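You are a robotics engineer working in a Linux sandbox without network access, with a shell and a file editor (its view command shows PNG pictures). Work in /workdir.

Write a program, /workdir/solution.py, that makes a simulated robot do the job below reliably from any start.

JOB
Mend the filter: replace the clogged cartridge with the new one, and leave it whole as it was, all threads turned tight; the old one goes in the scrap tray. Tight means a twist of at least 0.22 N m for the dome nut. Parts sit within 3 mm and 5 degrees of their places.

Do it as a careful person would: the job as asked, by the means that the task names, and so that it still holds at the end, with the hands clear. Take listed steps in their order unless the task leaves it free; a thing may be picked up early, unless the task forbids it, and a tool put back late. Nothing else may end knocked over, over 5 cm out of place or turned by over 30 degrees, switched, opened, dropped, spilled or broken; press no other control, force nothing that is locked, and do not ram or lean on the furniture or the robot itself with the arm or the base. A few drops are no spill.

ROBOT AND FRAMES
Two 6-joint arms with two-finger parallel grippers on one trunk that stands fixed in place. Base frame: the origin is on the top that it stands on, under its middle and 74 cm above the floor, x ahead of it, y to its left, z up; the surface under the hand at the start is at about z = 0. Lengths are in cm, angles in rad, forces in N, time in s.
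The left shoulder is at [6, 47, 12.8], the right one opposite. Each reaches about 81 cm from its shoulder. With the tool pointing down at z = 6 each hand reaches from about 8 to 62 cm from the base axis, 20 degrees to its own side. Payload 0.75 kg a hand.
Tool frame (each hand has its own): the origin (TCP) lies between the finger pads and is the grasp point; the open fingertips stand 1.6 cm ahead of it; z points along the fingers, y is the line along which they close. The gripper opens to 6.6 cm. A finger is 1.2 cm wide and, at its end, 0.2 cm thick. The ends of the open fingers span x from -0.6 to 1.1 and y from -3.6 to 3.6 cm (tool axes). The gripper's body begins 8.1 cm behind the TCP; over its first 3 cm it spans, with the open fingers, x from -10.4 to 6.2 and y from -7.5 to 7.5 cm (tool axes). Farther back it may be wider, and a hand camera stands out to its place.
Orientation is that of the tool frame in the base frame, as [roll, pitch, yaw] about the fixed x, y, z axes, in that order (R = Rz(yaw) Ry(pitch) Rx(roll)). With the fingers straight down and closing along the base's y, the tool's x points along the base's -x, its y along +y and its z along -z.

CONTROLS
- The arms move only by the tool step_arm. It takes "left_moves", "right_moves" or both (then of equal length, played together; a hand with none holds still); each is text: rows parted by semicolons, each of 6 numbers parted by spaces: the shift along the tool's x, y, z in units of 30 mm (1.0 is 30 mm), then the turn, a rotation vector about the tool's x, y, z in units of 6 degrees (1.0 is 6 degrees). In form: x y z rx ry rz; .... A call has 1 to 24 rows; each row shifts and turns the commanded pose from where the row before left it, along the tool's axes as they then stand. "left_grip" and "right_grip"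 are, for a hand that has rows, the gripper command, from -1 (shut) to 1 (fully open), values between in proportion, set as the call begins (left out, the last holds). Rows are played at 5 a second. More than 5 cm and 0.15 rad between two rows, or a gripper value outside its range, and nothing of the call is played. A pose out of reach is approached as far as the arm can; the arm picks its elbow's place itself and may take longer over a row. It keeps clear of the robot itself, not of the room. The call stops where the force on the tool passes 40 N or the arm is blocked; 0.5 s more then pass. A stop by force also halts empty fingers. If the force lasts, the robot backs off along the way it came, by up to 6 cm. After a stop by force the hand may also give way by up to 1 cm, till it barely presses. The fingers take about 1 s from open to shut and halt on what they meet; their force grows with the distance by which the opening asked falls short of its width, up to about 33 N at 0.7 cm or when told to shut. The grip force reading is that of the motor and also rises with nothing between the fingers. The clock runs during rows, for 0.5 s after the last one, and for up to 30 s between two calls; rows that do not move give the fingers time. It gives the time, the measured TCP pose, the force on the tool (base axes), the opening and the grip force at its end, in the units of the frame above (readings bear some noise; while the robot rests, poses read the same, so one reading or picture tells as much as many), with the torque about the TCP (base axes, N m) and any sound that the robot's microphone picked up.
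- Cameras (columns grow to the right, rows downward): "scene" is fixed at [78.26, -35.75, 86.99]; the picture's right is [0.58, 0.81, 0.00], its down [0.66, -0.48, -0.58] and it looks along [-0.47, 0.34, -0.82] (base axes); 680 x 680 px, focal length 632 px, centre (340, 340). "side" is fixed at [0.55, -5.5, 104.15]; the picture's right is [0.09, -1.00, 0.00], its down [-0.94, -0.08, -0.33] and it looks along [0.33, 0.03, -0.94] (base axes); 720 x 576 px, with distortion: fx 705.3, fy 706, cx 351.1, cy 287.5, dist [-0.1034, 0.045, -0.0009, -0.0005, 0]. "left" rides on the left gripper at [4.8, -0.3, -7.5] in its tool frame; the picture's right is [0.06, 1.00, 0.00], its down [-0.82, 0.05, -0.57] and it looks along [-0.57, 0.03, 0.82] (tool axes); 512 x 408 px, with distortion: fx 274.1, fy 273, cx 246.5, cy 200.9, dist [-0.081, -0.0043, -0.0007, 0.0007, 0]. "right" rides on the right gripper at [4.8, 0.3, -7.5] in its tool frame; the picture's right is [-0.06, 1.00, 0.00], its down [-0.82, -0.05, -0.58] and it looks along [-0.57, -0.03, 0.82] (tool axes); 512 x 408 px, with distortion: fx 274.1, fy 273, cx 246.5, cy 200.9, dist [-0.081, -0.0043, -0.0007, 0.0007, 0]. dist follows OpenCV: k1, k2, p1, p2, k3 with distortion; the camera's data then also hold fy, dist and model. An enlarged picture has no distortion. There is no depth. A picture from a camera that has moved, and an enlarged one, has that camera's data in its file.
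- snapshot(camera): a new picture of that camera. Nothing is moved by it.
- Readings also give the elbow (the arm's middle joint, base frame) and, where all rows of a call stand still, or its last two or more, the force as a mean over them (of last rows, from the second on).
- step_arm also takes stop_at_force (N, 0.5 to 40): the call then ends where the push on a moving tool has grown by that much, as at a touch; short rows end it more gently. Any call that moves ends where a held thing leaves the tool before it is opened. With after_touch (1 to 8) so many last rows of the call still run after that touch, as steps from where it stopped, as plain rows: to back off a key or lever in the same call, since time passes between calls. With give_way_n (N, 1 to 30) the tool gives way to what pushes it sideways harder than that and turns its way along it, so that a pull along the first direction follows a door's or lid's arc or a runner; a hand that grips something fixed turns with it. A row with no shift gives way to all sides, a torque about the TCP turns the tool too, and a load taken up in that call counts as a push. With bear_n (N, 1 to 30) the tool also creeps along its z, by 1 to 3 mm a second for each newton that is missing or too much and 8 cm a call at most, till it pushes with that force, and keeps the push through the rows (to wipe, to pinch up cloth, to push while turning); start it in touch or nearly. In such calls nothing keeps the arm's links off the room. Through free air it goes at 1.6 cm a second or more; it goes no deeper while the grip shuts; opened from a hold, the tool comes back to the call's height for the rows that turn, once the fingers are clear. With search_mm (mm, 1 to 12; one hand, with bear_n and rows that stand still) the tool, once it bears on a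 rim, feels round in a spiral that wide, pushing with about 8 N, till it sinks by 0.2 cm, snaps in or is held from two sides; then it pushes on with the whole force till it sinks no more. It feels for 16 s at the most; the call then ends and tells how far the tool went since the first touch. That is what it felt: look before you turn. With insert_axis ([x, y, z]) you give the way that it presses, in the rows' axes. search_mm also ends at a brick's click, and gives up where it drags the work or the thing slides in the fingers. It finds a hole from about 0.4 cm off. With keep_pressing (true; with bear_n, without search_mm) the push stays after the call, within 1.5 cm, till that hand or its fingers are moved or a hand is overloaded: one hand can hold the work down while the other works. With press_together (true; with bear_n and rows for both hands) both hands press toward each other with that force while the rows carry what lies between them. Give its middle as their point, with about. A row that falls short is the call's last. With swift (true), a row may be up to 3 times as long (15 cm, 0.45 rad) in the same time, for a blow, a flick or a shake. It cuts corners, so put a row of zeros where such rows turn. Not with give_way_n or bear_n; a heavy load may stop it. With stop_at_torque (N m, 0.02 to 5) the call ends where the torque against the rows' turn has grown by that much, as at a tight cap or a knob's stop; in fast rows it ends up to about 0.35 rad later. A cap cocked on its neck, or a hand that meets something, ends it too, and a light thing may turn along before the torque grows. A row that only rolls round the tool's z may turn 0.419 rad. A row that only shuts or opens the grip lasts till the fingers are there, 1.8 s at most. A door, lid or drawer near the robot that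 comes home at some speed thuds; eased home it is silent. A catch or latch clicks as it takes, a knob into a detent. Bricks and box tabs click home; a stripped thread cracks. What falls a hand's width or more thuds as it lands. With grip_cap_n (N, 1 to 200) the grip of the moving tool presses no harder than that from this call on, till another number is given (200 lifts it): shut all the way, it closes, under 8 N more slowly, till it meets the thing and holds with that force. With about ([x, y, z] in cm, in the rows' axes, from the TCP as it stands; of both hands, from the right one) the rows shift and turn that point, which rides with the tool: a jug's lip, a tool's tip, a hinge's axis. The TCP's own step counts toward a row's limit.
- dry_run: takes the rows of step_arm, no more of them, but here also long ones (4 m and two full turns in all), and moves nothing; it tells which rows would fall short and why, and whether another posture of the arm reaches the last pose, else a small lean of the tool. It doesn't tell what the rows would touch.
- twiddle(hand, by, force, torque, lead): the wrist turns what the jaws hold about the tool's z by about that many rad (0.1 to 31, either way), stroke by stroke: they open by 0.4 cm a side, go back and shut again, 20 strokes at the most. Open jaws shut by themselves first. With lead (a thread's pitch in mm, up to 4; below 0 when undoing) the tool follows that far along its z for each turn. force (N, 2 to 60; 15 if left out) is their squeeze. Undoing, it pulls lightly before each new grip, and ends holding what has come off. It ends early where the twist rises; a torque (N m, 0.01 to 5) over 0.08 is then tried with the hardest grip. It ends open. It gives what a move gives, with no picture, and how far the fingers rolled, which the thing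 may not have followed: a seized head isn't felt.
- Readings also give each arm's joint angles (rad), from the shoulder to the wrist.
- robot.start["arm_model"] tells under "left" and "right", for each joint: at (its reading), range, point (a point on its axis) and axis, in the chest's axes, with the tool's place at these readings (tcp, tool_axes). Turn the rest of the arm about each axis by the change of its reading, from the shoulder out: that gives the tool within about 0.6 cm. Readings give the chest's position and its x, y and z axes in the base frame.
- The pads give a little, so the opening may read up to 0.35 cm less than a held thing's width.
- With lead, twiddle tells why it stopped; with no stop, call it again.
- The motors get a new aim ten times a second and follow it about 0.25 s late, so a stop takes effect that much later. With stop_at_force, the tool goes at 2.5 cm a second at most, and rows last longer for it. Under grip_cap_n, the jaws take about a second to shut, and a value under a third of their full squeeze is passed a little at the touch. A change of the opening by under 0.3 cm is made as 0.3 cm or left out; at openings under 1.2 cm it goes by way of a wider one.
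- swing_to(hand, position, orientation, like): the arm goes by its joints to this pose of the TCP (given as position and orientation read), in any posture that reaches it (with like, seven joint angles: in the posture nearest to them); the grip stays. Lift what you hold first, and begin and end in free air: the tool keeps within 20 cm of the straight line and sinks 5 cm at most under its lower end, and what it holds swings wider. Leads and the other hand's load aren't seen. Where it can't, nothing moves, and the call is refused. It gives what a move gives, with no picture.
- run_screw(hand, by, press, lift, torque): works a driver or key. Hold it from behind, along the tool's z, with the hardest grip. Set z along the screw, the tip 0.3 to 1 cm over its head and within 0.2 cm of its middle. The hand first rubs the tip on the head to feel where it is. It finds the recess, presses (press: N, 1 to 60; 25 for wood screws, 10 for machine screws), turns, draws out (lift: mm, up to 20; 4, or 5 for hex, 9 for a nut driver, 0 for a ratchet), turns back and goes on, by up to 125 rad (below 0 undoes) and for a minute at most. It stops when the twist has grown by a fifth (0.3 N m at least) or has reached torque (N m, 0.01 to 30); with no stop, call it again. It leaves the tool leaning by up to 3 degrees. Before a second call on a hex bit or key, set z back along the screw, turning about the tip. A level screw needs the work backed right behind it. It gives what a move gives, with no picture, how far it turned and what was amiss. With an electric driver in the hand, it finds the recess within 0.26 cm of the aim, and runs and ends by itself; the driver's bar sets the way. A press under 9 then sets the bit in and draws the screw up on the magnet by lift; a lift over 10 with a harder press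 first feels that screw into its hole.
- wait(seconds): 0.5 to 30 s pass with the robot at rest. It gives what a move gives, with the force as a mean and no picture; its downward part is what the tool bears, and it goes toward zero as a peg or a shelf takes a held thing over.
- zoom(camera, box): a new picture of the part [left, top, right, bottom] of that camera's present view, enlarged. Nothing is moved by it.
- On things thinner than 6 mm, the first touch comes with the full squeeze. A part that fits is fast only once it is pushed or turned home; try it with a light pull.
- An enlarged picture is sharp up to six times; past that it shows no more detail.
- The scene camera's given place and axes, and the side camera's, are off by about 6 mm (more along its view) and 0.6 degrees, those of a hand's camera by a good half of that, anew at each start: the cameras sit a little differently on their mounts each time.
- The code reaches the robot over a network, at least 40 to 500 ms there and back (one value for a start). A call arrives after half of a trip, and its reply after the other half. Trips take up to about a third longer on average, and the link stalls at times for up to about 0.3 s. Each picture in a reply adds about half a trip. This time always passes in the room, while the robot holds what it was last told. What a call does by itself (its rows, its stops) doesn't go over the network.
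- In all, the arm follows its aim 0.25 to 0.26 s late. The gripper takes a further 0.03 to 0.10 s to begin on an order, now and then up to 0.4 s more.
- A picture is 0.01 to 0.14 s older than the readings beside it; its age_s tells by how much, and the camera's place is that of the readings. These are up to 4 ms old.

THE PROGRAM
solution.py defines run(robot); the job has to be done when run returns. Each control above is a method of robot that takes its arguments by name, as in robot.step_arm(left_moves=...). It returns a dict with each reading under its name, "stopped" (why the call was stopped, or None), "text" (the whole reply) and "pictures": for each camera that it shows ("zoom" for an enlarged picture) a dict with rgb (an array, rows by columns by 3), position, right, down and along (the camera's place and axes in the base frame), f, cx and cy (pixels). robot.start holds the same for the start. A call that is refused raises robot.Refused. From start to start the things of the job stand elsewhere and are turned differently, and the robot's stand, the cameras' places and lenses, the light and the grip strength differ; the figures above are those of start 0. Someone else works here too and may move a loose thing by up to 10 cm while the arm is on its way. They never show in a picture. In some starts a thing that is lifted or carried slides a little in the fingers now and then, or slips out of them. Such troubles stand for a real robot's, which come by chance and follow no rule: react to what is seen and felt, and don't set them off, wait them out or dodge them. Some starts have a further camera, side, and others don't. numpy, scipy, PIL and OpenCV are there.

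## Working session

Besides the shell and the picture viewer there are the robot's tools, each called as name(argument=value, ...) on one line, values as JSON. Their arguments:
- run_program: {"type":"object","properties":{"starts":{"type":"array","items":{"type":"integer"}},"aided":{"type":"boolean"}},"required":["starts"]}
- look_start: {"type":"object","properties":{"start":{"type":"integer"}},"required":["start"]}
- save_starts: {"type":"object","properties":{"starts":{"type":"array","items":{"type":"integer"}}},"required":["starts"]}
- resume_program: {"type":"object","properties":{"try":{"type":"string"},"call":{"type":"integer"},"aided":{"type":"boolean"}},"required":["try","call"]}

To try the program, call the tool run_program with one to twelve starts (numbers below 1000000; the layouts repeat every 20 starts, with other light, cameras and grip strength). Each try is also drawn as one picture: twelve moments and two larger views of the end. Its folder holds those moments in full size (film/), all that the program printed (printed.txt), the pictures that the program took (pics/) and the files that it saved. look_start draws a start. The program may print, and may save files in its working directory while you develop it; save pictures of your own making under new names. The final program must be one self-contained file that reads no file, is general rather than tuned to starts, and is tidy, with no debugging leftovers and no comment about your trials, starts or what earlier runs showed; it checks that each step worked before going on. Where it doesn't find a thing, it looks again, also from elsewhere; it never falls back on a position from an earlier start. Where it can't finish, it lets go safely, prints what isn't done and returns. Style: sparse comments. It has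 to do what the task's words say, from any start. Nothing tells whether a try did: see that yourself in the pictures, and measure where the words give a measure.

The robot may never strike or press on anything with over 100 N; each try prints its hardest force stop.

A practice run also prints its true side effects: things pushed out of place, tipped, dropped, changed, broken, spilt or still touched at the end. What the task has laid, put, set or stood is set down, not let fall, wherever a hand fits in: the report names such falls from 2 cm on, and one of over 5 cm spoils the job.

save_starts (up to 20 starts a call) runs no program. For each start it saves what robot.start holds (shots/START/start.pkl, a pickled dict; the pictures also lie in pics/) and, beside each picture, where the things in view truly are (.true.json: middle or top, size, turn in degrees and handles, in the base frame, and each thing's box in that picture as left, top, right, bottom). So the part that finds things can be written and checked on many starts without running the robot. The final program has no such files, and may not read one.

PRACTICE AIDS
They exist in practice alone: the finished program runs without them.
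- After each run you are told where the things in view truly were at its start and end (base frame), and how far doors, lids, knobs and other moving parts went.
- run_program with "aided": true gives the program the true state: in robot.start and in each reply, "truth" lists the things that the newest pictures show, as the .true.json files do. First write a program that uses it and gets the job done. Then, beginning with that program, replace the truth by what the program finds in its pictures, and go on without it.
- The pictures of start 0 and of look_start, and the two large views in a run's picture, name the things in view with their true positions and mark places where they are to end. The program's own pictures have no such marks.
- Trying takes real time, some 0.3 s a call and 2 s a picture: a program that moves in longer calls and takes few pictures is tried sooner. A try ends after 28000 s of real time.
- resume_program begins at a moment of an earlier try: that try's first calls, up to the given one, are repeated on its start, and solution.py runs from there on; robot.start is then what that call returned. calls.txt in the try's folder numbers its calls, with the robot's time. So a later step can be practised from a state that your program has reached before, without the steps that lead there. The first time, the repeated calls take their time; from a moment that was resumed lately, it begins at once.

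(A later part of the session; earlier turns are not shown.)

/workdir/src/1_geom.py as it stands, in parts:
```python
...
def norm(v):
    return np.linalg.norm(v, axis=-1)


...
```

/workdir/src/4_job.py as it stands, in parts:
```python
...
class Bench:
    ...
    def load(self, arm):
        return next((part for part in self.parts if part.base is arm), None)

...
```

```bash
cd /workdir; cat src/4_job.py
```

```text
# ---------------------------------------------------------------- looking

ON_TABLE = spread([2.0, 2.0, 0.01], [0.001, 0.001, 0.2])
ON_HEAD = spread([0.1, 0.1, 0.2], [0.01, 0.01, 0.001])
TABLE_CORNERS = np.array([[x, y, z] for x in (5, 60) for y in (-48, 48) for z in (0, 16)], float)


class Bench:
    """The things on the table and the cameras that look at them."""

    def __init__(self, robot):
        known = self.known = Estimate()
        self.readings = dict(robot.start)
        self.left, self.right = self.arms = [Arm(robot, known, side, self.readings) for side in SHOULDER]
        self.fixed = [Camera(robot, known, name) for name in ('side', 'scene') if name in robot.start['pictures']]
        self.head = Thing(known, 'filter head', head_shape, 10.4, ROD_TOP, [
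            Patch('brass', 2.4, 1.1, 7.8), Patch('brass', 2.4, 3.6), Patch('plate', 0.6, 6, 8.5),
            Patch('label', 0.8, 0.9, 4, aside=-4.75)])
        self.tray = Thing(known, 'scrap tray', tray_shape, 9.0, 3.5, [
            Patch('red', 3.5, 6.7, 6.7), Patch('red', 0, 6.5, 6.5)])
        self.old, self.new, self.disc, self.dome, self.nut = self.parts = [Thing(known, *data) for data in (
            ('clogged cartridge', cartridge_shape('tan', 'dirt'), 1.9, 8, [Patch('tan', 8, 1.9, hole=0.55)], 4.8, 6.2),
            ('new cartridge', cartridge_shape('white', 'paper'), 1.9, 8, [Patch('white', 8, 1.9, hole=0.55)], 4.8, 6.2),
            ('pressure disc', disc_shape, 2.35, 1.2, [Patch('blue', 1, 2.35)], 12.8, 1.05),
            ('dome', dome_shape, 2.8, 10.7, [Patch('blue', 0.5, 3.1, hole=2.3)], 4.0, 8.7),
            ('dome nut', nut_shape, 1.63, 1.5, [Patch('nut', 1.2, 1.7)], 14.7, 1.1))]
        self.things = [self.head, self.tray, *self.parts]
        for part in (self.old, self.disc, self.dome, self.nut):
            part.put(pose(p=part.seat * UP), ON_HEAD, self.head)
        self.bare = np.zeros(GRID.shape[:2], bool)

    def load(self, arm):
        return next((part for part in self.parts if part.base is arm), None)

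    def solids(self, thing, whole=False):
        if thing is not self.head:
            return thing.shape()
        parts = [s for part in self.parts if whole and part.base is thing for s in part.shape(part.place[2, 3], 0.06)]
        return thing.shape() + parts + [ROD] * (self.nut.base is not thing)

    def measure(self, camera, view, thing, stray=0.25, share=0.62):
        """Fit the thing to the view; if the picture bears it out, take that in."""
        def predict():
            return inv(camera.eye()) @ thing.pose()
        lean = 0.2 * stray if thing.base in self.arms else 0.002
        wander = spread(np.array([1, 1, 1 if thing.base else 0.05]) * stray,
                        [lean, lean, 0.1 * stray if thing is self.head else 0.001], thing.hold)
        guess, cov = self.known.expect(predict)
        others = [(self.solids(t), inv(camera.eye()) @ t.pose())
                  for t in self.things if t.found() and thing not in (t, t.base)]
        fit = best_fit(view, self.solids(thing, True), guess, 2 * cov + wander, others)
        if fit.share < share or fit.count < 35:
            return False
        surprise = twist(guess, fit.T)
        if surprise @ np.linalg.solve(np.eye(6) + fit.info @ cov, fit.info @ surprise) > 30:
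            self.known.loosen(thing, 4 * wander)
        self.known.update(predict, fit)
        return True

    def look(self, camera, thing):
        """Make sure of a thing near where it is thought to be."""
        if thing is self.tray:
            return self.spot(camera, self.overview(camera), thing)
        view = camera.picture(thing.bounds(1.0))
        return self.measure(camera, view, thing) or self.measure(camera, view, thing, 0.9, 0.7)

    def overview(self, camera):
        view = camera.picture(TABLE_CORNERS)
        if self.load(camera):
            view.hide(apply(inv(camera.eye()), self.load(camera).bounds(0.2)))
        return view

    def spot(self, camera, view, thing):
        """Look for the thing anywhere in the view, and make sure of it in an enlarged picture."""
        for score, place in likely_places(view, camera.eye(), thing.patches):
            thing.put(place, ON_TABLE)
            if score > 0.38 if thing is self.tray else self.measure(camera, camera.picture(thing.bounds(2.5)), thing, share=0.75):
                return True
        thing.place = thing.base = None
        return False

    def calibrate(self, arm):
        """Find the hand camera's place on its mount from the fingertips."""
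        def predict():
            return inv(arm.eye()) @ arm.pose()
        view = arm.picture(apply(arm.pose(), np.array([[0, -5.5, 0.5], [0, 5.5, 0.5]])))
        view.mask[:] = 0
        fit = best_fit(view, fingers_shape(arm.read('opening')), *self.known.expect(predict))
        if fit.share > 0.75:
            self.known.update(predict, fit)
        return fit.share > 0.75

    def stance(self, arm, X, lean):
        """The tool leaning out towards X with its camera on top; turned aside to spare the wrist's stop."""
        return pointing(bearing(X - SHOULDER[arm.name]) + 0.35 * np.sign(SHOULDER[arm.name][1]), lean, np.pi)

    def travel(self, arm, T):
        """Go to T at a height that clears the filter."""
        part, here = self.load(arm), arm.model(arm.goal)
        clear = ROD_TOP + 4 + (part.hold - 1 if part else 1)
        if norm((T - here)[:2, 3]) > 2 or norm(twist(here, T)[3:]) > 0.3:
            if here[2, 3] < clear - 0.5:
                arm.move(raised(here, clear - here[2, 3]))
            if T[2, 3] < clear - 0.5:
                arm.move(raised(T, clear - T[2, 3]))
        arm.move(T)

    def watch(self, arm, inwards=0.4, out=26):
        X = SHOULDER[arm.name] + out * heading(-inwards * np.sign(SHOULDER[arm.name][1])) + 23 * UP
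        T = pose(self.stance(arm, X, 0.8), X)
        if norm(arm.pose()[:3, 3] - X) > 5:
            self.travel(arm, T)

    def survey(self):
        for arm in self.arms:
            self.watch(arm)
        for arm in self.arms:
            calibrated = False
            for inwards in (0.9, 1.3):
                self.watch(arm, inwards)
                calibrated = calibrated or self.calibrate(arm)
                self.scan(arm)
            self.watch(arm)
            if not (calibrated or self.calibrate(arm)):
                raise Setback(f'the {arm.name} camera does not show its fingers')
        for camera in self.fixed:
            self.scan(camera)
        for thing in (self.head, self.tray, self.new):
            self.search(thing)

    def scan(self, camera):
        view = self.overview(camera)
        for thing in self.things:
            if thing.place is None:
                self.spot(camera, view, thing)
        self.bare |= bare_table(view, camera.eye())

    def search(self, thing):
        if thing.found():
            return
        for arm in self.arms:
            self.watch(arm)
        for camera in self.fixed:
            self.scan(camera)
        for out in (26, 38):
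            for arm in self.arms:
                for inwards in (0.6, 0.95, 1.3):
                    if not thing.found():
                        self.watch(arm, inwards, out)
                        self.scan(arm)
                self.watch(arm)
        if not thing.found():
            raise Setback(f'the {thing.name} is nowhere to be seen')
```

```bash
cd /workdir; cat src/5_work.py; cat dev/hook.py dev/t2.py dev/t4.py dev/t5.py dev/t6.py; cat build.sh
```

```text
# ---------------------------------------------------------------- handling

OPEN = 6.6
STROKE = 2.85
PITCH = 0.1


class Job(Bench):
    def grasp(self, arm, part, X, roll=-STROKE):
        """The tool's pose for holding the part upright with its foot at X."""
        if part is self.nut:
            lean = 0 if part.base is self.head else self.lean(arm, part, 0)
            R, pinch = pointing(bearing(X - SHOULDER[arm.name]), lean, roll), [0, 0, 0.9]
        else:
            pinch = [0.2, 0, 0.9]
            x, _, z = (inv(arm.pose()) @ arm.eye())[:3, 3] - pinch
            R = self.stance(arm, X, self.lean(arm, part, np.clip(np.arctan2(x, -z), 0.42, 0.55)))
        return pose(R, X + part.hold * UP - R @ pinch)

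    def lean(self, arm, part, lean):
        """This lean, or as much more as it takes to hold the part over the rod."""
        top = self.head.at(ROD_TOP + part.hold + (1 if part is self.nut else 2))
        while lean < 1.1 and norm(stretch(arm.name, pose(self.stance(arm, top, lean), top))) > REACH:
            lean += 0.005
        return lean

    def carrying(self, arm, X):
        """The tool's pose that sets its load, as it lies in the fingers, upright with its foot at X."""
        part = self.load(arm)
        R, held = self.grasp(arm, part, X)[:3, :3], part.local()
        R = swing(R @ held[:3, 2], UP) @ R
        return pose(R, X - R @ held[:3, 3])

    def make_way(self, arm):
        self.watch(self.left if arm is self.right else self.right)

    def approach(self, arm, thing, aim, heights):
        """Come down on aim() by way of these heights, looking at the thing from each; follow it if it moves."""
        for _ in range(4):
            self.search(thing)
            self.make_way(arm)
            self.travel(arm, raised(aim(), heights[0]))
            for height, lower in zip(heights, [*heights[1:], 0]):
                before = thing.at()
                if not self.look(arm, thing) or norm(thing.at() - before) > 1 + height / 3:
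                    arm.move(raised(arm.model(arm.goal), max(12 - height, 0)))
                    self.spot(arm, self.overview(arm), thing)
                    break
                if height:
                    arm.settle(raised(aim(), height), 0.12 + height / 25)
                arm.settle(raised(aim(), lower), 0.12 + lower / 10, 0.6 + lower / 3)
            else:
                return
        raise Setback(f'the {thing.name} is not where it was seen')

    def clasp(self, arm, part):
        if not -0.6 < arm.grip(0) - 2 * part.radius < 0.3:
            arm.grip(OPEN)
            raise Setback(f'the fingers missed the {part.name}')

    def adopt(self, arm, part):
        part.put(inv(arm.pose()) @ part.pose(), spread(0.12, [0.02, 0.02, 0.001], part.hold), arm)

    def inspect(self, arm):
        """See how the load lies in the fingers."""
        part = self.load(arm)
        if arm.read('opening') < part.radius:
            part.place = part.base = None
            raise Setback(f'the {part.name} slipped out of the fingers')
        if not self.look(arm, part):
            raise Setback(f'the {part.name} does not lie well in the fingers')

    def take(self, arm, part):
        if part is self.nut and part.base is self.head:
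            self.unscrew(arm)
        else:
            self.approach(arm, part.base or part, lambda: self.grasp(arm, part, part.at()), (11, 4, 0))
            self.clasp(arm, part)
        rise = ROD_TOP + 1.2 - part.at()[2] if part.base is self.head else 2
        self.adopt(arm, part)
        arm.move(raised(arm.model(arm.goal), rise), 0.7)
        self.inspect(arm)

    def release(self, arm, place, cov, base=None):
        part = self.load(arm)
        arm.grip(min(2 * part.radius + 1.5, OPEN))
        part.put(place, cov, base)
        arm.move(raised(arm.pose(), part.height - part.hold + 3), 1.0)
        arm.grip(OPEN)

    def set_down(self, arm, X):
        part = self.load(arm)
        self.travel(arm, self.carrying(arm, X + 4.5 * UP))
        self.inspect(arm)
        arm.settle(self.carrying(arm, X + 1.2 * UP), 0.2, 1.0)
        arm.move(self.carrying(arm, X - 0.2 * UP), 0.3)
        self.release(arm, pose(p=np.r_[part.at()[:2], X[2]]), spread([0.25, 0.25, 0.02], 0.001))
        if not self.look(arm, part):
            raise Setback(f'the {part.name} does not stand where it was set down')

    def sweep(self, arm, part, X):
        """Points of the table that the hand covers when it holds the part at X."""
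        back = -self.grasp(arm, self.dome, X)[:2, 2]
        axes = np.array([unit(back), unit(back[::-1] * [1, -1])])
        reach = (-2, 3) if part is self.nut else (-1, 3, 7, 10, 13)
        return X[:2] + np.array([[u, v * (5 if u < 8 else 2)] for u in reach for v in (-1, -0.5, 0, 0.5, 1)]) @ axes

    def parking(self, arm, part):
        """A free place near the filter, out of the way of the steps to come."""
        free = self.bare.copy()
        for thing in self.things:
            if thing.found() and not thing.base:
                free &= norm(GRID - thing.at()) > thing.radius
        if part is self.dome:
            for hand, thing in ((self.right, self.tray), (self.left, self.new), (self.left, self.head), (self.right, self.head)):
                for p in self.sweep(hand, part, thing.at()) if thing.found() else ():
                    free &= norm(GRID[..., :2] - p) > 1
        room = cv2.distanceTransform(np.pad(free, 1).astype(np.uint8), cv2.DIST_L2, 5) * CELL

        def merit(X):
            k = np.clip((self.sweep(arm, part, X) - GRID[0, 0, :2]) / CELL + 1, 0, free.shape).astype(int)
            return min(room[k[:, 0], k[:, 1]].min(), 4.5) - 0.06 * norm(X - self.head.at())
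        places = GRID[::8, ::8][room[1:-1:8, 1:-1:8] > 5]
        places = places[(abs(norm((places - SHOULDER[arm.name])[:, :2]) - 41) < 13) & (norm(places) > 18)]
        if not len(places):
            raise Setback('there is no free place on the table')
        return max(places, key=merit)

    def park(self, arm, part):
        self.set_down(arm, self.parking(arm, part))

    def scrap(self, arm, part):
        self.set_down(arm, self.tray.at(0.4))

    def unscrew(self, arm):
        nut = self.nut

        def aim():
            return self.grasp(arm, nut, nut.at(), STROKE)
        self.approach(arm, self.head, aim, (7, 2.5, 0))
        for _ in range(14):
            self.clasp(arm, nut)
            arm.roll(-STROKE)
            nut.place = raised(nut.place, PITCH * STROKE / np.pi)
            if nut.place[2, 3] > nut.seat + 0.6:
                return
            arm.grip(5)
            arm.roll(STROKE)
            self.look(arm, self.head)
            arm.settle(aim(), 0.15)

    def over_rod(self, arm, z):
        return self.carrying(arm, self.head.at(z))

    def lower(self, arm, part, start, catch, end):
        """Lower the load along the rod, past a height at which it may catch; if it does, try a little aside."""
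        for k in range(7):
            self.inspect(arm)
            self.measure(arm, arm.picture(self.head.bounds(1)), self.head, share=0.75)
            aside = pose(p=0.07 * np.sqrt(k) * heading(2.4 * k))
            arm.settle(aside @ self.over_rod(arm, start), 0.09)
            arm.move(aside @ self.over_rod(arm, end), 0.35)
            print('   lower', part.name, k, part.at() - self.head.at(), arm.read('ft_force'))
            if part.at()[2] < catch - 0.35:
                return
            arm.move(self.over_rod(arm, start), 0.6)
        raise Setback(f'the {part.name} does not go down the rod')

    def fit(self, arm, part):
        self.make_way(arm)
        over = self.over_rod(arm, ROD_TOP + 2.5)
        self.travel(arm, pose(p=-8 * unit(over[:3, 0] * [1, 1, 0])) @ over)
        if not self.look(arm, self.head):
            raise Setback('the filter is not where it was seen')
        arm.move(self.over_rod(arm, ROD_TOP + 2.5))
        if part is self.dome:
            self.lower(arm, part, 15, 14, 12.9)
            arm.move(self.over_rod(arm, 7), 0.8)
            self.lower(arm, part, 6.5, 4.8, part.seat - 0.4)
        else:
            self.lower(arm, part, ROD_TOP + 0.7, ROD_TOP - 0.1, ROD_TOP - 1.2)
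            arm.move(self.over_rod(arm, part.seat + 1.2), 0.8)
            self.lower(arm, part, part.seat + 1, part.seat + 0.7, part.seat - 0.25)
        self.release(arm, pose(p=part.seat * UP), ON_HEAD, self.head)


import pickle, time, os
np.set_printoptions(precision=2, suppress=True, linewidth=200)
MOVES = []; VIEWS = []; FITS = []; TRUTH = {}
_picture = Camera.picture
def picture(self, points):
    zoom = self.robot.zoom; got = {}
    class R:
        def zoom(s, **kw):
            got.update(zoom(**kw)); return got
    real, self.robot = self.robot, R()
    try: v = _picture(self, points)
    finally: self.robot = real
    v.index = len(VIEWS); v.cam = self.name
    TRUTH.clear(); TRUTH.update({t['name']: t for t in got.get('truth') or []})
    VIEWS.append(dict(cam=self.name, pic=got['pictures']['zoom'], eye=self.eye(), truth=dict(TRUTH), mask=v.mask))
    return v
Camera.picture = picture
_best_fit = best_fit
def best_fit(view, solids, guess, cov, others=()):
    f = _best_fit(view, solids, guess, cov, others)
    FITS.append(dict(view=view.index, guess=guess, cov=cov, T=f.T, share=f.share, count=f.count, name='fingers',
                     u=view.pixel(apply(f.T, f.line.X)) if f.line else np.zeros((0, 2)), good=f.good if f.line else []))
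    return f
_measure = Job.measure
def measure(self, camera, view, thing, *a, **k):
    before = thing.pose(); rel = inv(camera.eye()) @ before
    ok = _measure(self, camera, view, thing, *a, **k); f = FITS[-1]; f['name'] = thing.name; f['ok'] = ok
    f['state'] = {t.name: (getattr(t.base, 'name', None), inv(camera.eye()) @ t.pose()) for t in self.things if t.place is not None and (t.base is not self.head or self.head.place is not None)}
    t = TRUTH.get({'dome': 'filter dome'}.get(thing.name, thing.name)); P = thing.pose()
    top = thing.height * UP; jump = P[:3, :3] @ (apply(inv(rel) @ inv(camera.eye()) @ P, top) - top)
    print('  t%.0f v%d f%d %s %s %s %.2f/%d jump %s at %s tilt %.1f' % (self.readings['t'], view.index, len(FITS) - 1, camera.name, thing.name, 'ok' if ok else 'NO', f['share'], f['count'], jump, thing.at(thing.height / 2), np.degrees(np.arccos(min(1, P[2, 2])))),
          ('true %s %s' % (t['centre'], t['tilt'])) if t else '')
    return ok
Job.measure = measure
_settle = Arm.settle
def settle(self, T, *a, **k):
    t = self.readings['t']; n = CALLS[0]; _settle(self, T, *a, **k); G = self.model(self.solve(T))
    print('  settle', self.name, T[:3, 3], 'calls', CALLS[0] - n, 'err', self.pose()[:3, 3] - G[:3, 3], 'deg', np.degrees(twist(G, self.pose())[3:]).round(1), 'F', self.read('ft_force').round(0))
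Arm.settle = settle
CALLS = [0]; _send = Arm.send
def send(self, *a, **k):
    CALLS[0] += 1; r = _send(self, *a, **k)
    MOVES.append(dict(arm=self.name, t=self.readings['t'], rows=len(a[0]), sent=self.sent.copy(), goal=self.goal.copy(), q=self.joints(), trim=self.trim.copy(), err=self.pose()[:3, 3] - self.model(self.goal)[:3, 3], F=self.read('ft_force'), M=self.read('ft_torque'), op=self.read('opening')))
    if r: print('  STOPPED', r, '|', self.readings['text'][:300].replace('\n', ' '))
    if self.readings.get('sound'): print('  SOUND', self.readings.pop('sound'))
    return r
Arm.send = send
def dump():
    pickle.dump(dict(views=VIEWS, fits=FITS, moves=MOVES), open('data.pkl', 'wb'))
class Counting:
    def __init__(s, robot, n=0): s.robot, s.n, s.start, s.Refused = robot, n, robot.start, robot.Refused
    def __getattr__(s, name):
        def call(**kw):
            s.n += 1; return getattr(s.robot, name)(**kw)
        return call
def checkpoint(j, name):
    def key(k): return k.name if isinstance(k, Thing) else (k[0].name, k[1])
    st = dict(n=j.left.robot.n, x=j.known.x, P=j.known.P, slots={key(k): v for k, v in j.known.slots.items()}, bare=j.bare,
              things={t.name: (getattr(t.base, 'name', None), t.place) for t in j.things}, start=START[0],
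              arms={a.name: (a.goal, a.trim, a.sent) for a in j.arms}, readings={k: v for k, v in j.readings.items() if k != 'pictures'})
    pickle.dump(st, open(name + '.pkl', 'wb')); print('CHECKPOINT', name, 'call', st['n'], 't', j.readings['t'])
START = [None]
def begin(robot, path=None):
    r = Counting(robot)
    if not path:
        START[0] = dict(robot.start); return Job(r)
    st = pickle.load(open('/workdir/runs/' + path + '.pkl', 'rb')); START[0] = r.start = st['start']; r.n = st['n']; j = Job(r)
    by = {o.name: o for o in j.things + j.arms + j.fixed}
    j.known.x, j.known.P, j.bare = st['x'], st['P'], st['bare']
    j.known.slots = {(by[k] if isinstance(k, str) else (by[k[0]], k[1])): v for k, v in st['slots'].items()}
    for t in j.things: t.base, t.place = by.get(st['things'][t.name][0]), st['things'][t.name][1]
    for a in j.arms: 
        v = st['arms'][a.name]
        a.goal, a.trim, a.sent = v if len(v) == 3 else (v[0], np.zeros(6), v[3])
    j.readings.update(st['readings'])
    return j
def run(robot):
    j = begin(robot)
    try:
        j.survey()
        near = min(j.arms, key=lambda a: norm(j.head.at() - SHOULDER[a.name]))
        j.take(near, j.nut); checkpoint(j, 'nut'); j.park(near, j.nut)
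        for p in (j.dome, j.disc):
            j.take(j.right, p); j.park(j.right, p)
        j.take(j.right, j.old); j.scrap(j.right, j.old)
        j.take(j.left, j.new); checkpoint(j, 'new')
    finally: dump(); print(' ' * 1900)
def run(robot):
    j = begin(robot, '014_start16/new')
    try:
        j.fit(j.left, j.new)
        for p in (j.disc, j.dome):
            j.take(j.right, p); j.fit(j.right, p)
        checkpoint(j, 'dome')
    finally: dump(); print(' ' * 2300)
def nutz(j, a, tag):
    j.look(a, j.head); j.known.loosen(j.nut, spread([0.03, 0.03, 0.1], [0.01, 0.01, 0.001])); j.look(a, j.nut)
    t = TRUTH['dome nut']; print(tag, 'nut local', j.nut.local()[:3, 3], 'truth', t, 'head', TRUTH['filter head']['centre'], 'M', a.read('ft_torque'))
def run(robot):
    j = begin(robot, '017_start16/dome'); a = j.right; nut = j.nut
    try:
        j.take(a, nut)
        j.travel(a, j.over_rod(a, ROD_TOP + 4)); j.look(a, j.head)
        a.move(j.over_rod(a, ROD_TOP + 1.2), 1)
        j.lower(a, nut, ROD_TOP + 0.7, ROD_TOP + 0.05, 14.9)
        j.inspect(a); print(TRUTH['dome nut'])
        checkpoint(j, 'on')
        for k in range(6):
            print('roll', a.roll(STROKE, stop_at_torque=0.12), a.joints()[5], a.read('ft_torque'))
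            a.grip(5)
            if k == 0: nut.put(pose(p=15.25 * UP), ON_HEAD, j.head)
            else: nut.place = raised(nut.place, -0.09)
            a.roll(-STROKE); nutz(j, a, 'K%d' % k)
            a.settle(j.grasp(a, nut, nut.at()), 0.15)
            print('grip', a.grip(0, 8), a.read('gripper_force'))
        checkpoint(j, 'near')
    finally: dump(); print(' ' * 2400)
def tr(j, a, tag):
    j.left.picture(j.head.bounds(1)) if 0 else j.fixed[0].picture(j.head.bounds(1))
    print(tag, 'sent %.3f q6 %.3f' % (a.sent[5], a.joints()[5]), 'M', a.read('ft_torque'), 'Mtool %.2f' % (a.read('ft_torque') @ a.read_pose()[:3, 2]), 'op', a.read('opening'), [(TRUTH[n]['yaw'], TRUTH[n]['centre'][2]) for n in ('dome nut', 'filter head', 'filter dome') if n in TRUTH])
def run(robot):
    j = begin(robot, '018_start16/near'); a = j.right; nut = j.nut
    try:
        for k in range(3):
            why = a.roll(STROKE, stop_at_torque=0.12); tr(j, a, 'roll')
            a.grip(5); a.roll(-STROKE); j.look(a, j.head)
            a.settle(j.grasp(a, nut, j.head.at(14.7)), 0.15)
            if why: break
            print('grip', a.grip(0, 8), a.read('gripper_force')); tr(j, a, 'gripped')
        print('grip', a.grip(0), a.read('gripper_force')); tr(j, a, 'gripped')
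        checkpoint(j, 'snug')
        for k in range(30):
            a.roll(a.goal[5] + 0.04); tr(j, a, 'step')
    finally: dump(); print(' ' * 2400)
#!/bin/bash
cd /workdir; cat src/[1-9]*.py "$@" > solution.py; python3 -m py_compile solution.py && wc -l solution.py
```

```bash
cd /workdir; cat runs/019_start16/printed.txt | cut -c1-260 | head -80; ls runs/019_start16; cat runs/018_start16/printed.txt | cut -c1-260 | head -70
```

```text
roll sent 2.849 q6 2.836 M [ 0.13 -0.13  0.1 ] Mtool -0.10 op 3.24 [(-121.0, 15.5), (-102.0, 8.0), (167.0, 9.4)]
  t604 v1 f0 right filter head ok 0.88/312 jump [ 0.02 -0.01  0.  ] at [36.78  0.38  7.94] tilt 0.2 true [37.1, 0.3, 8.0] 0
  settle right [36.76  0.39 16.69] calls 3 err [ 0.05 -0.07 -0.14] deg [ 0.  -0.1 -0. ] F [ -9. -13.  -6.]
grip 3.28 8.8
gripped sent -2.863 q6 -2.866 M [-0.22  0.19  0.02] Mtool -0.02 op 3.28 [(-121.0, 15.5), (-102.0, 8.0), (167.0, 9.4)]
  STOPPED stopped in row 11 (right hand): the torque grew by the amount asked; the commanded pose is now the measured one | t: 613.5 left_position: [29.65, 36.73, 35.81] left_orientation: [3.081, -0.803, -0.031] left_ft_force: [0.3, 0.3, 0.3] left_ft_torque: [
roll sent 0.552 q6 0.552 M [-0.25  0.13  0.  ] Mtool -0.00 op 3.32 [(40.0, 15.5), (-102.0, 8.0), (167.0, 9.4)]
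  t618 v4 f1 right filter head ok 0.85/298 jump [ 0.08 -0.02  0.01] at [36.78  0.38  7.94] tilt 0.2 true [37.2, 0.2, 8.0] 0
  settle right [36.77  0.39 16.69] calls 2 err [ 0.07  0.08 -0.04] deg [ 0.3  0.2 -0.1] F [ 8. 13.  5.]
grip 3.28 33.3
gripped sent -2.865 q6 -2.869 M [-0.09  0.34  0.01] Mtool 0.01 op 3.28 [(40.0, 15.5), (-102.0, 8.0), (167.0, 9.4)]
CHECKPOINT snug call 393 t 621.8
step sent -2.825 q6 -2.869 M [-0.23 -0.07  0.28] Mtool -0.30 op 3.28 [(40.0, 15.5), (-102.0, 8.0), (167.0, 9.4)]
step sent -2.785 q6 -2.838 M [ 0.13 -0.26  0.43] Mtool -0.44 op 3.28 [(38.0, 15.5), (-102.0, 8.0), (167.0, 9.4)]
step sent -2.745 q6 -2.796 M [-0.39 -0.12  0.4 ] Mtool -0.43 op 3.3 [(38.0, 15.5), (-102.0, 8.0), (167.0, 9.4)]
step sent -2.705 q6 -2.747 M [ 0.   -0.41  0.26] Mtool -0.29 op 3.28 [(38.0, 15.5), (-102.0, 8.0), (167.0, 9.4)]
step sent -2.665 q6 -2.700 M [-0.05 -0.45  0.21] Mtool -0.24 op 3.26 [(38.0, 15.5), (-102.0, 8.0), (167.0, 9.4)]
step sent -2.625 q6 -2.662 M [-0.56 -0.23  0.14] Mtool -0.19 op 3.22 [(38.0, 15.5), (-102.0, 8.0), (167.0, 9.4)]
step sent -2.585 q6 -2.632 M [-0.25 -0.14  0.31] Mtool -0.33 op 3.22 [(38.0, 15.5), (-102.0, 8.0), (167.0, 9.4)]
step sent -2.545 q6 -2.597 M [-0.23 -0.53  0.35] Mtool -0.40 op 3.22 [(37.0, 15.5), (-102.0, 8.0), (167.0, 9.4)]
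step sent -2.505 q6 -2.557 M [ 0.05 -0.31  0.42] Mtool -0.44 op 3.22 [(37.0, 15.5), (-102.0, 8.0), (167.0, 9.4)]
step sent -2.465 q6 -2.527 M [-0.43 -0.11  0.44] Mtool -0.47 op 3.22 [(37.0, 15.4), (-102.0, 8.0), (167.0, 9.4)]
step sent -2.425 q6 -2.491 M [-0.59 -0.18  0.41] Mtool -0.45 op 3.22 [(36.0, 15.4), (-102.0, 8.0), (167.0, 9.4)]
step sent -2.385 q6 -2.449 M [ 0.02 -0.3   0.48] Mtool -0.50 op 3.22 [(36.0, 15.5), (-102.0, 8.0), (167.0, 9.4)]
step sent -2.345 q6 -2.417 M [-0.16 -0.49  0.49] Mtool -0.53 op 3.22 [(34.0, 15.4), (-102.0, 8.0), (167.0, 9.4)]
step sent -2.305 q6 -2.381 M [-0.18 -0.39  0.53] Mtool -0.56 op 3.22 [(32.0, 15.4), (-102.0, 8.0), (167.0, 9.4)]
step sent -2.265 q6 -2.340 M [-0.35 -0.32  0.56] Mtool -0.60 op 3.22 [(31.0, 15.4), (-102.0, 8.0), (167.0, 9.3)]
step sent -2.225 q6 -2.304 M [-0.28 -0.27  0.52] Mtool -0.55 op 3.24 [(30.0, 15.4), (-102.0, 8.0), (167.0, 9.3)]
step sent -2.185 q6 -2.246 M [-0.07 -0.27  0.44] Mtool -0.46 op 3.24 [(30.0, 15.4), (-102.0, 8.0), (167.0, 9.4)]
step sent -2.145 q6 -2.187 M [-0.5   0.11  0.33] Mtool -0.35 op 3.22 [(30.0, 15.4), (-102.0, 8.0), (167.0, 9.3)]
step sent -2.105 q6 -2.133 M [-0.39 -0.09  0.15] Mtool -0.18 op 3.16 [(30.0, 15.4), (-102.0, 8.0), (167.0, 9.3)]
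step sent -2.065 q6 -2.101 M [-0.16 -0.05  0.27] Mtool -0.28 op 3.12 [(30.0, 15.4), (-102.0, 8.0), (167.0, 9.3)]
step sent -2.025 q6 -2.066 M [ 0.15 -0.22  0.35] Mtool -0.35 op 3.12 [(29.0, 15.4), (-102.0, 8.0), (167.0, 9.4)]
step sent -1.985 q6 -2.037 M [-0.52 -0.01  0.32] Mtool -0.35 op 3.1 [(29.0, 15.4), (-102.0, 8.0), (167.0, 9.3)]
step sent -1.945 q6 -2.002 M [-0.52  0.05  0.38] Mtool -0.41 op 3.1 [(29.0, 15.4), (-102.0, 8.0), (167.0, 9.3)]
step sent -1.905 q6 -1.946 M [-0.43  0.05  0.25] Mtool -0.27 op 3.08 [(29.0, 15.4), (-102.0, 8.0), (167.0, 9.3)]
step sent -1.865 q6 -1.868 M [-0.21  0.02 -0.08] Mtool 0.07 op 2.92 [(29.0, 15.4), (-102.0, 8.0), (167.0, 9.3)]
step sent -1.825 q6 -1.834 M [ 0.36 -0.14 -0.01] Mtool 0.02 op 2.84 [(29.0, 15.4), (-102.0, 8.0), (167.0, 9.3)]
step sent -1.785 q6 -1.799 M [ 0.37 -0.23  0.04] Mtool -0.03 op 2.78 [(29.0, 15.4), (-102.0, 8.0), (167.0, 9.3)]
step sent -1.745 q6 -1.770 M [-0.06  0.16  0.17] Mtool -0.16 op 2.76 [(29.0, 15.4), (-102.0, 8.0), (167.0, 9.3)]
step sent -1.705 q6 -1.721 M [ 0.39 -0.19  0.09] Mtool -0.07 op 2.7 [(29.0, 15.4), (-102.0, 8.0), (167.0, 9.3)]
step sent -1.665 q6 -1.702 M [ 0.23 -0.41  0.21] Mtool -0.22 op 2.68 [(29.0, 15.4), (-102.0, 8.0), (167.0, 9.3)]
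                                                                                                                                                                                                                                                                    
calls.txt
data.pkl
film
film.png
pics
printed.txt
snug.pkl
solution.py
  t477 v0 f0 right dome nut ok 0.92/135 jump [-0.07  0.02  0.01] at [20.99 -9.85  0.75] tilt 0.0 true [21.2, -9.9, 0.8] 0
  settle right [20.95 -9.94 13.  ] calls 0 err [0.11 0.18 0.27] deg [-0.2  0.6  0.1] F [2. 5. 2.]
  settle right [20.95 -9.94  6.  ] calls 1 err [0.06 0.21 0.29] deg [-0.1  0.4 -0.1] F [ 0. -1.  0.]
  t479 v1 f1 right dome nut ok 0.96/142 jump [ 0.02 -0.01  0.01] at [21.   -9.85  0.75] tilt 0.0 true [21.2, -9.9, 0.8] 0
  settle right [20.96 -9.95  6.  ] calls 0 err [0.   0.16 0.28] deg [-0.2  0.5 -0.1] F [ 0. -1.  0.]
  settle right [20.96 -9.95  2.  ] calls 4 err [0.   0.08 0.05] deg [0.1 0.1 0.1] F [ 1.  4. -1.]
  t486 v2 f2 right dome nut ok 0.94/139 jump [ 0.02 -0.    0.01] at [21.   -9.85  0.75] tilt 0.0 true [21.2, -9.9, 0.8] 0
  settle right [20.96 -9.95  2.  ] calls 0 err [-0.05  0.02  0.04] deg [-0.1  0.2  0.1] F [ 1.  4. -1.]
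  t490 v3 f3 right dome nut ok 1.00/111 jump [0.04 0.08 0.04] at [ 20.87 -10.11   2.52] tilt 0.5 true [21.1, -10.2, 2.5] 0
  t496 v4 f4 right filter head ok 0.98/173 jump [ 0.06  0.08 -0.01] at [36.79  0.39  7.94] tilt 0.2 true [37.1, 0.3, 8.0] 0
  t498 v5 f5 right dome nut ok 1.00/110 jump [0.01 0.   0.01] at [36.65  0.41 17.97] tilt 1.5 true [37.0, 0.3, 17.8] 1
  t498 v6 f6 right filter head ok 0.97/154 jump [-0.   -0.01  0.  ] at [36.8   0.38  7.94] tilt 0.2 true [37.1, 0.3, 8.0] 0
  settle right [36.68  0.28 18.56] calls 5 err [ 0.01 -0.08  0.4 ] deg [-0.2  0.   0.1] F [ -8. -13.  -6.]
   lower dome nut 0 [ 0.02  0.05 15.45] [2.3 6.  5.5]
  t507 v7 f7 right dome nut ok 1.00/109 jump [0.01 0.   0.01] at [36.8   0.35 16.21] tilt 0.6 true [37.1, 0.3, 16.0] 0
{'name': 'dome nut', 'centre': [37.1, 0.3, 16.0], 'size': [3.4, 3.4, 1.5], 'yaw': 55.0, 'tilt': 0, 'foot_top_z': [15.3, 16.8]}
CHECKPOINT on call 324 t 507.2
roll None 2.836 [-0.23  0.05  0.04]
  t518 v8 f8 right filter head ok 0.95/316 jump [ 0.05 -0.01  0.03] at [36.79  0.38  7.94] tilt 0.2 true [37.1, 0.3, 8.0] 0
  t518 v9 f9 right dome nut ok 1.00/148 jump [ 0.03 -0.    0.06] at [36.8   0.4  16.05] tilt 0.1 true [37.1, 0.3, 16.0] 0
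K0 nut local [-0.    0.02 15.31] truth {'name': 'dome nut', 'centre': [37.1, 0.3, 16.0], 'size': [3.4, 3.4, 1.5], 'yaw': 87.0, 'tilt': 0, 'foot_top_z': [15.2, 16.7]} head [37.1, 0.3, 8.0] M [ 0.12 -0.16 -0.02]
  settle right [36.8   0.39 17.3 ] calls 2 err [-0.03  0.09 -0.2 ] deg [-0.3 -0.1  0.1] F [2. 3. 1.]
grip 3.24 8.4
roll None 2.836 [-0.23  0.1   0.07]
  t533 v10 f10 right filter head ok 0.88/316 jump [ 0.02 -0.02  0.02] at [36.79  0.38  7.94] tilt 0.2 true [37.1, 0.3, 8.0] 0
  t533 v11 f11 right dome nut ok 0.97/143 jump [0.01 0.03 0.  ] at [36.8   0.42 15.96] tilt 0.2 true [37.1, 0.3, 15.9] 0
K1 nut local [-0.02  0.03 15.22] truth {'name': 'dome nut', 'centre': [37.1, 0.3, 15.9], 'size': [3.4, 3.4, 1.5], 'yaw': 118.0, 'tilt': 0, 'foot_top_z': [15.1, 16.6]} head [37.1, 0.3, 8.0] M [-0.09  0.   -0.01]
  settle right [36.8   0.41 17.21] calls 0 err [-0.03  0.02  0.26] deg [-0.1  0.3  1.1] F [1. 1. 1.]
grip 3.26 7.9
roll None 2.838 [ 0.07 -0.25  0.  ]
  t545 v12 f12 right filter head ok 0.90/314 jump [0.03 0.01 0.02] at [36.79  0.38  7.94] tilt 0.2 true [37.1, 0.3, 8.0] 0
  t545 v13 f13 right dome nut ok 0.98/144 jump [ 0.01 -0.01  0.04] at [36.8   0.41 15.91] tilt 0.1 true [37.1, 0.3, 15.8] 0
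K2 nut local [-0.02  0.03 15.17] truth {'name': 'dome nut', 'centre': [37.1, 0.3, 15.8], 'size': [3.4, 3.4, 1.5], 'yaw': 148.0, 'tilt': 0, 'foot_top_z': [15.0, 16.5]} head [37.1, 0.3, 8.0] M [ 0.09 -0.01 -0.02]
  settle right [36.8   0.41 17.16] calls 5 err [-0.06  0.12 -0.  ] deg [0.1 0.  0. ] F [-1. -2. -2.]
grip 3.26 7.0
roll None 2.836 [ 0.19 -0.11  0.06]
  t563 v14 f14 right filter head ok 0.87/311 jump [0.03 0.01 0.01] at [36.79  0.38  7.94] tilt 0.2 true [37.1, 0.3, 8.0] 0
  t563 v15 f15 right dome nut ok 0.98/144 jump [ 0.    0.01 -0.01] at [36.8   0.41 15.81] tilt 0.1 true [37.1, 0.3, 15.7] 0
K3 nut local [-0.02  0.03 15.07] truth {'name': 'dome nut', 'centre': [37.1, 0.3, 15.7], 'size': [3.4, 3.4, 1.5], 'yaw': 179.0, 'tilt': 0, 'foot_top_z': [14.9, 16.4]} head [37.1, 0.3, 8.0] M [ 0.18 -0.04  0.01]
  settle right [36.8   0.41 17.06] calls 0 err [-0.07 -0.05 -0.2 ] deg [-0.3 -0.2  1.1] F [-2. -4. -3.]
grip 3.28 8.4
roll None 2.834 [ 0.08 -0.18  0.  ]
  t575 v16 f16 right filter head ok 0.85/303 jump [ 0.04 -0.02 -0.01] at [36.79  0.38  7.94] tilt 0.2 true [37.1, 0.3, 8.0] 0
  t575 v17 f17 right dome nut ok 0.95/140 jump [-0.02 -0.    0.06] at [36.79  0.41 15.78] tilt 0.2 true [37.1, 0.3, 15.6] 0
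K4 nut local [-0.02  0.02 15.04] truth {'name': 'dome nut', 'centre': [37.1, 0.3, 15.6], 'size': [3.4, 3.4, 1.5], 'yaw': -153.0, 'tilt': 0, 'foot_top_z': [14.8, 16.3]} head [37.1, 0.3, 8.0] M [-0.12  0.18  0.05]
  settle right [36.79  0.41 17.03] calls 5 err [-0.   -0.08  0.51] deg [ 0.1  0.3 -0. ] F [ 9. 14.  5.]
  STOPPED stopped in row 1 (right hand): the held thing left the tool; the commanded pose is now the measured one | t: 584.6 left_position: [29.65, 36.73, 35.81] left_orientation: [3.081, -0.803, -0.033] left_ft_force: [0.3, -0.5, 0.6] left_mean force: [0.09, 
grip 2.04 0.1
  STOPPED stopped in row 1 (right hand): the held thing left the tool; the commanded pose is now the measured one | t: 586.0 left_position: [29.65, 36.73, 35.81] left_orientation: [3.081, -0.803, -0.033] left_ft_force: [0.0, 0.3, 0.0] left_ft_torque: [0.02, -0
roll stopped in row 1 (right hand): the held thing left the tool; the commanded pose is now the measured one -2.77 [-0.17  0.17  0.01]
  t589 v18 f18 right filter head ok 0.86/314 jump [ 0.   -0.    0.05] at [36.78  0.38  7.94] tilt 0.2 true [37.1, 0.3, 8.0] 0
  t589 v19 f19 right dome nut ok 0.96/138 jump [ 0.03 -0.01  0.03] at [36.81  0.4  15.72] tilt 0.1 true [37.1, 0.3, 15.6] 0
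K5 nut local [-0.02  0.04 14.97] truth {'name': 'dome nut', 'centre': [37.1, 0.3, 15.6], 'size': [3.4, 3.4, 1.5], 'yaw': -154.0, 'tilt': 0, 'foot_top_z': [14.8, 16.3]} head [37.1, 0.3, 8.0] M [ 0.23 -0.06  0.04]
  settle right [36.81  0.4  16.97] calls 2 err [-0.05  0.    0.19] deg [-0.1 -0.1  0.1] F [-7. -9. -6.]
grip 3.24 7.8
CHECKPOINT near call 374 t 594.2
                                                                                                                                                                                                                                                                    
```

```bash
cd /workdir; python3 - <<'E'
import json,glob,numpy as np
for s in range(20):
    d={}
    for f in glob.glob(f'shots/{s}/pics/*.true.json'):
        t=json.load(open(f))
        t=t if isinstance(t,list) else t.get('things',t)
        for x in t: d[x['name']]=x
    o=[]
    for n in ('filter head','new cartridge','scrap tray','filter leaflet'):
        x=d.get(n)
        o.append('%s %s y%s'%(n[:8],x['centre'][:2],x['yaw']) if x else n+' -')
    h=np.array(d['filter head']['centre'][:2]);nw=np.array(d['new cartridge']['centre'][:2]);tr=np.array(d['scrap tray']['centre'][:2])
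    L=np.array([6,47]);R=np.array([6,-47])
    print(s,' | '.join(o),'| hL %.0f hR %.0f nL %.0f tR %.0f'%tuple(np.linalg.norm(v) for v in (h-L,h-R,nw-L,tr-R)), len(glob.glob(f'shots/{s}/pics/*side.png')))
E
ls runs; cat runs/014_start16/calls.txt | head -5
```

```text
0 filter h [36.6, -4.2] y-110.0 | new cart [33.8, 13.0] y-73.0 | scrap tr [37.0, -33.3] y-116.0 | filter l [58.0, 17.3] y-93.0 | hL 60 hR 53 nL 44 tR 34 1
1 filter h [31.5, -1.8] y-94.0 | new cart [27.0, 18.9] y-121.0 | scrap tr [30.9, -21.3] y-91.0 | filter l [54.0, 30.7] y-91.0 | hL 55 hR 52 nL 35 tR 36 1
2 filter h [29.3, 1.9] y-89.0 | new cart [26.6, 25.5] y-94.0 | scrap tr [29.6, -16.9] y-83.0 | filter l [51.1, 30.9] y-84.0 | hL 51 hR 54 nL 30 tR 38 1
3 filter h [34.6, 0.0] y-96.0 | new cart [33.5, 20.9] y-96.0 | scrap tr [39.0, -21.4] y-100.0 | filter l [52.2, 33.5] y-97.0 | hL 55 hR 55 nL 38 tR 42 1
4 filter h [36.7, 3.1] y-76.0 | new cart [32.9, 20.2] y-99.0 | scrap tr [31.9, -23.0] y-93.0 | filter l [59.6, 29.0] y-92.0 | hL 54 hR 59 nL 38 tR 35 1
5 filter h [22.0, 1.5] y-110.0 | new cart [17.0, 18.6] y-73.0 | scrap tr [16.3, -25.4] y-107.0 | filter l [43.8, 30.3] y-93.0 | hL 48 hR 51 nL 30 tR 24 1
6 filter h [35.3, 1.0] y-86.0 | new cart [31.6, 15.5] y-90.0 | scrap tr [35.5, -30.8] y-98.0 | filter l [58.8, 23.0] y-90.0 | hL 55 hR 56 nL 41 tR 34 1
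7 filter h [37.7, 5.6] y-69.0 | new cart [32.5, 23.4] y-68.0 | scrap tr [31.1, -22.6] y-82.0 | filter l [58.5, 30.6] y-89.0 | hL 52 hR 61 nL 35 tR 35 1
8 filter h [25.5, 2.0] y-98.0 | new cart [20.7, 24.9] y-112.0 | scrap tr [30.4, -20.8] y-119.0 | filter l [43.8, 37.4] y-84.0 | hL 49 hR 53 nL 27 tR 36 1
9 filter h [31.4, 5.7] y-77.0 | new cart [26.8, 22.8] y-101.0 | scrap tr [30.0, -25.6] y-106.0 | filter l [52.9, 31.8] y-86.0 | hL 48 hR 59 nL 32 tR 32 1
10 filter h [26.9, 12.8] y-86.0 | new cart [21.7, 27.0] y-101.0 | scrap tr [23.3, -21.2] y-88.0 | filter l [47.8, 30.2] y-95.0 | hL 40 hR 63 nL 25 tR 31 1
11 filter h [30.5, 1.7] y-98.0 | new cart [27.2, 23.5] y-106.0 | scrap tr [29.1, -17.9] y-92.0 | filter l [51.3, 31.0] y-91.0 | hL 52 hR 55 nL 32 tR 37 1
12 filter h [38.4, 2.6] y-100.0 | new cart [33.6, 22.9] y-128.0 | scrap tr [36.0, -24.0] y-87.0 | filter l [58.4, 24.2] y-92.0 | hL 55 hR 59 nL 37 tR 38 1
13 filter h [19.8, 1.5] y-82.0 | new cart [15.6, 27.1] y-105.0 | scrap tr [21.7, -20.6] y-112.0 | filter l [40.7, 35.2] y-86.0 | hL 48 hR 50 nL 22 tR 31 1
14 filter h [20.9, 2.8] y-87.0 | new cart [17.8, 17.6] y-104.0 | scrap tr [23.6, -31.0] y-93.0 | filter l [40.8, 23.8] y-84.0 | hL 47 hR 52 nL 32 tR 24 1
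15 filter h [36.6, 4.4] y-100.0 | new cart [31.0, 22.3] y-99.0 | scrap tr [38.8, -26.0] y-100.0 | filter l [57.8, 26.6] y-94.0 | hL 52 hR 60 nL 35 tR 39 1
16 filter h [37.1, 0.3] y-102.0 | new cart [31.7, 23.5] y-118.0 | scrap tr [38.4, -21.9] y-69.0 | filter l [59.1, 32.4] y-90.0 | hL 56 hR 57 nL 35 tR 41 1
17 filter h [31.5, -8.2] y-67.0 | new cart [27.1, 14.2] y-102.0 | scrap tr [30.1, -31.6] y-122.0 | filter l [53.4, 21.9] y-87.0 | hL 61 hR 46 nL 39 tR 29 1
18 filter h [36.1, -0.3] y-97.0 | new cart [31.1, 13.7] y-70.0 | scrap tr [40.9, -27.5] y-108.0 | filter l [55.1, 24.2] y-88.0 | hL 56 hR 56 nL 42 tR 40 1
19 filter h [33.4, 4.5] y-80.0 | new cart [27.7, 25.1] y-111.0 | scrap tr [34.8, -18.0] y-99.0 | filter l [46.6, 37.0] y-88.0 | hL 51 hR 58 nL 31 tR 41 1
002_start1
003_start0
004_start1
005_start17
006_start17
006_start3
007_start17
008_start17
009_start17
010_start21
010_start22
010_start25
010_start28
010_start33
010_start34
011_start28
011_start34
012_start0
012_start10
012_start16
012_start3
013_start17
013_start3
014_start16
014_start37
015_start16
016_start16
017_start16
018_start16
019_start16
1 5.5 s step_arm
2 9.6 s step_arm
3 15.0 s step_arm
4 18.9 s step_arm
5 21.1 s step_arm
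```

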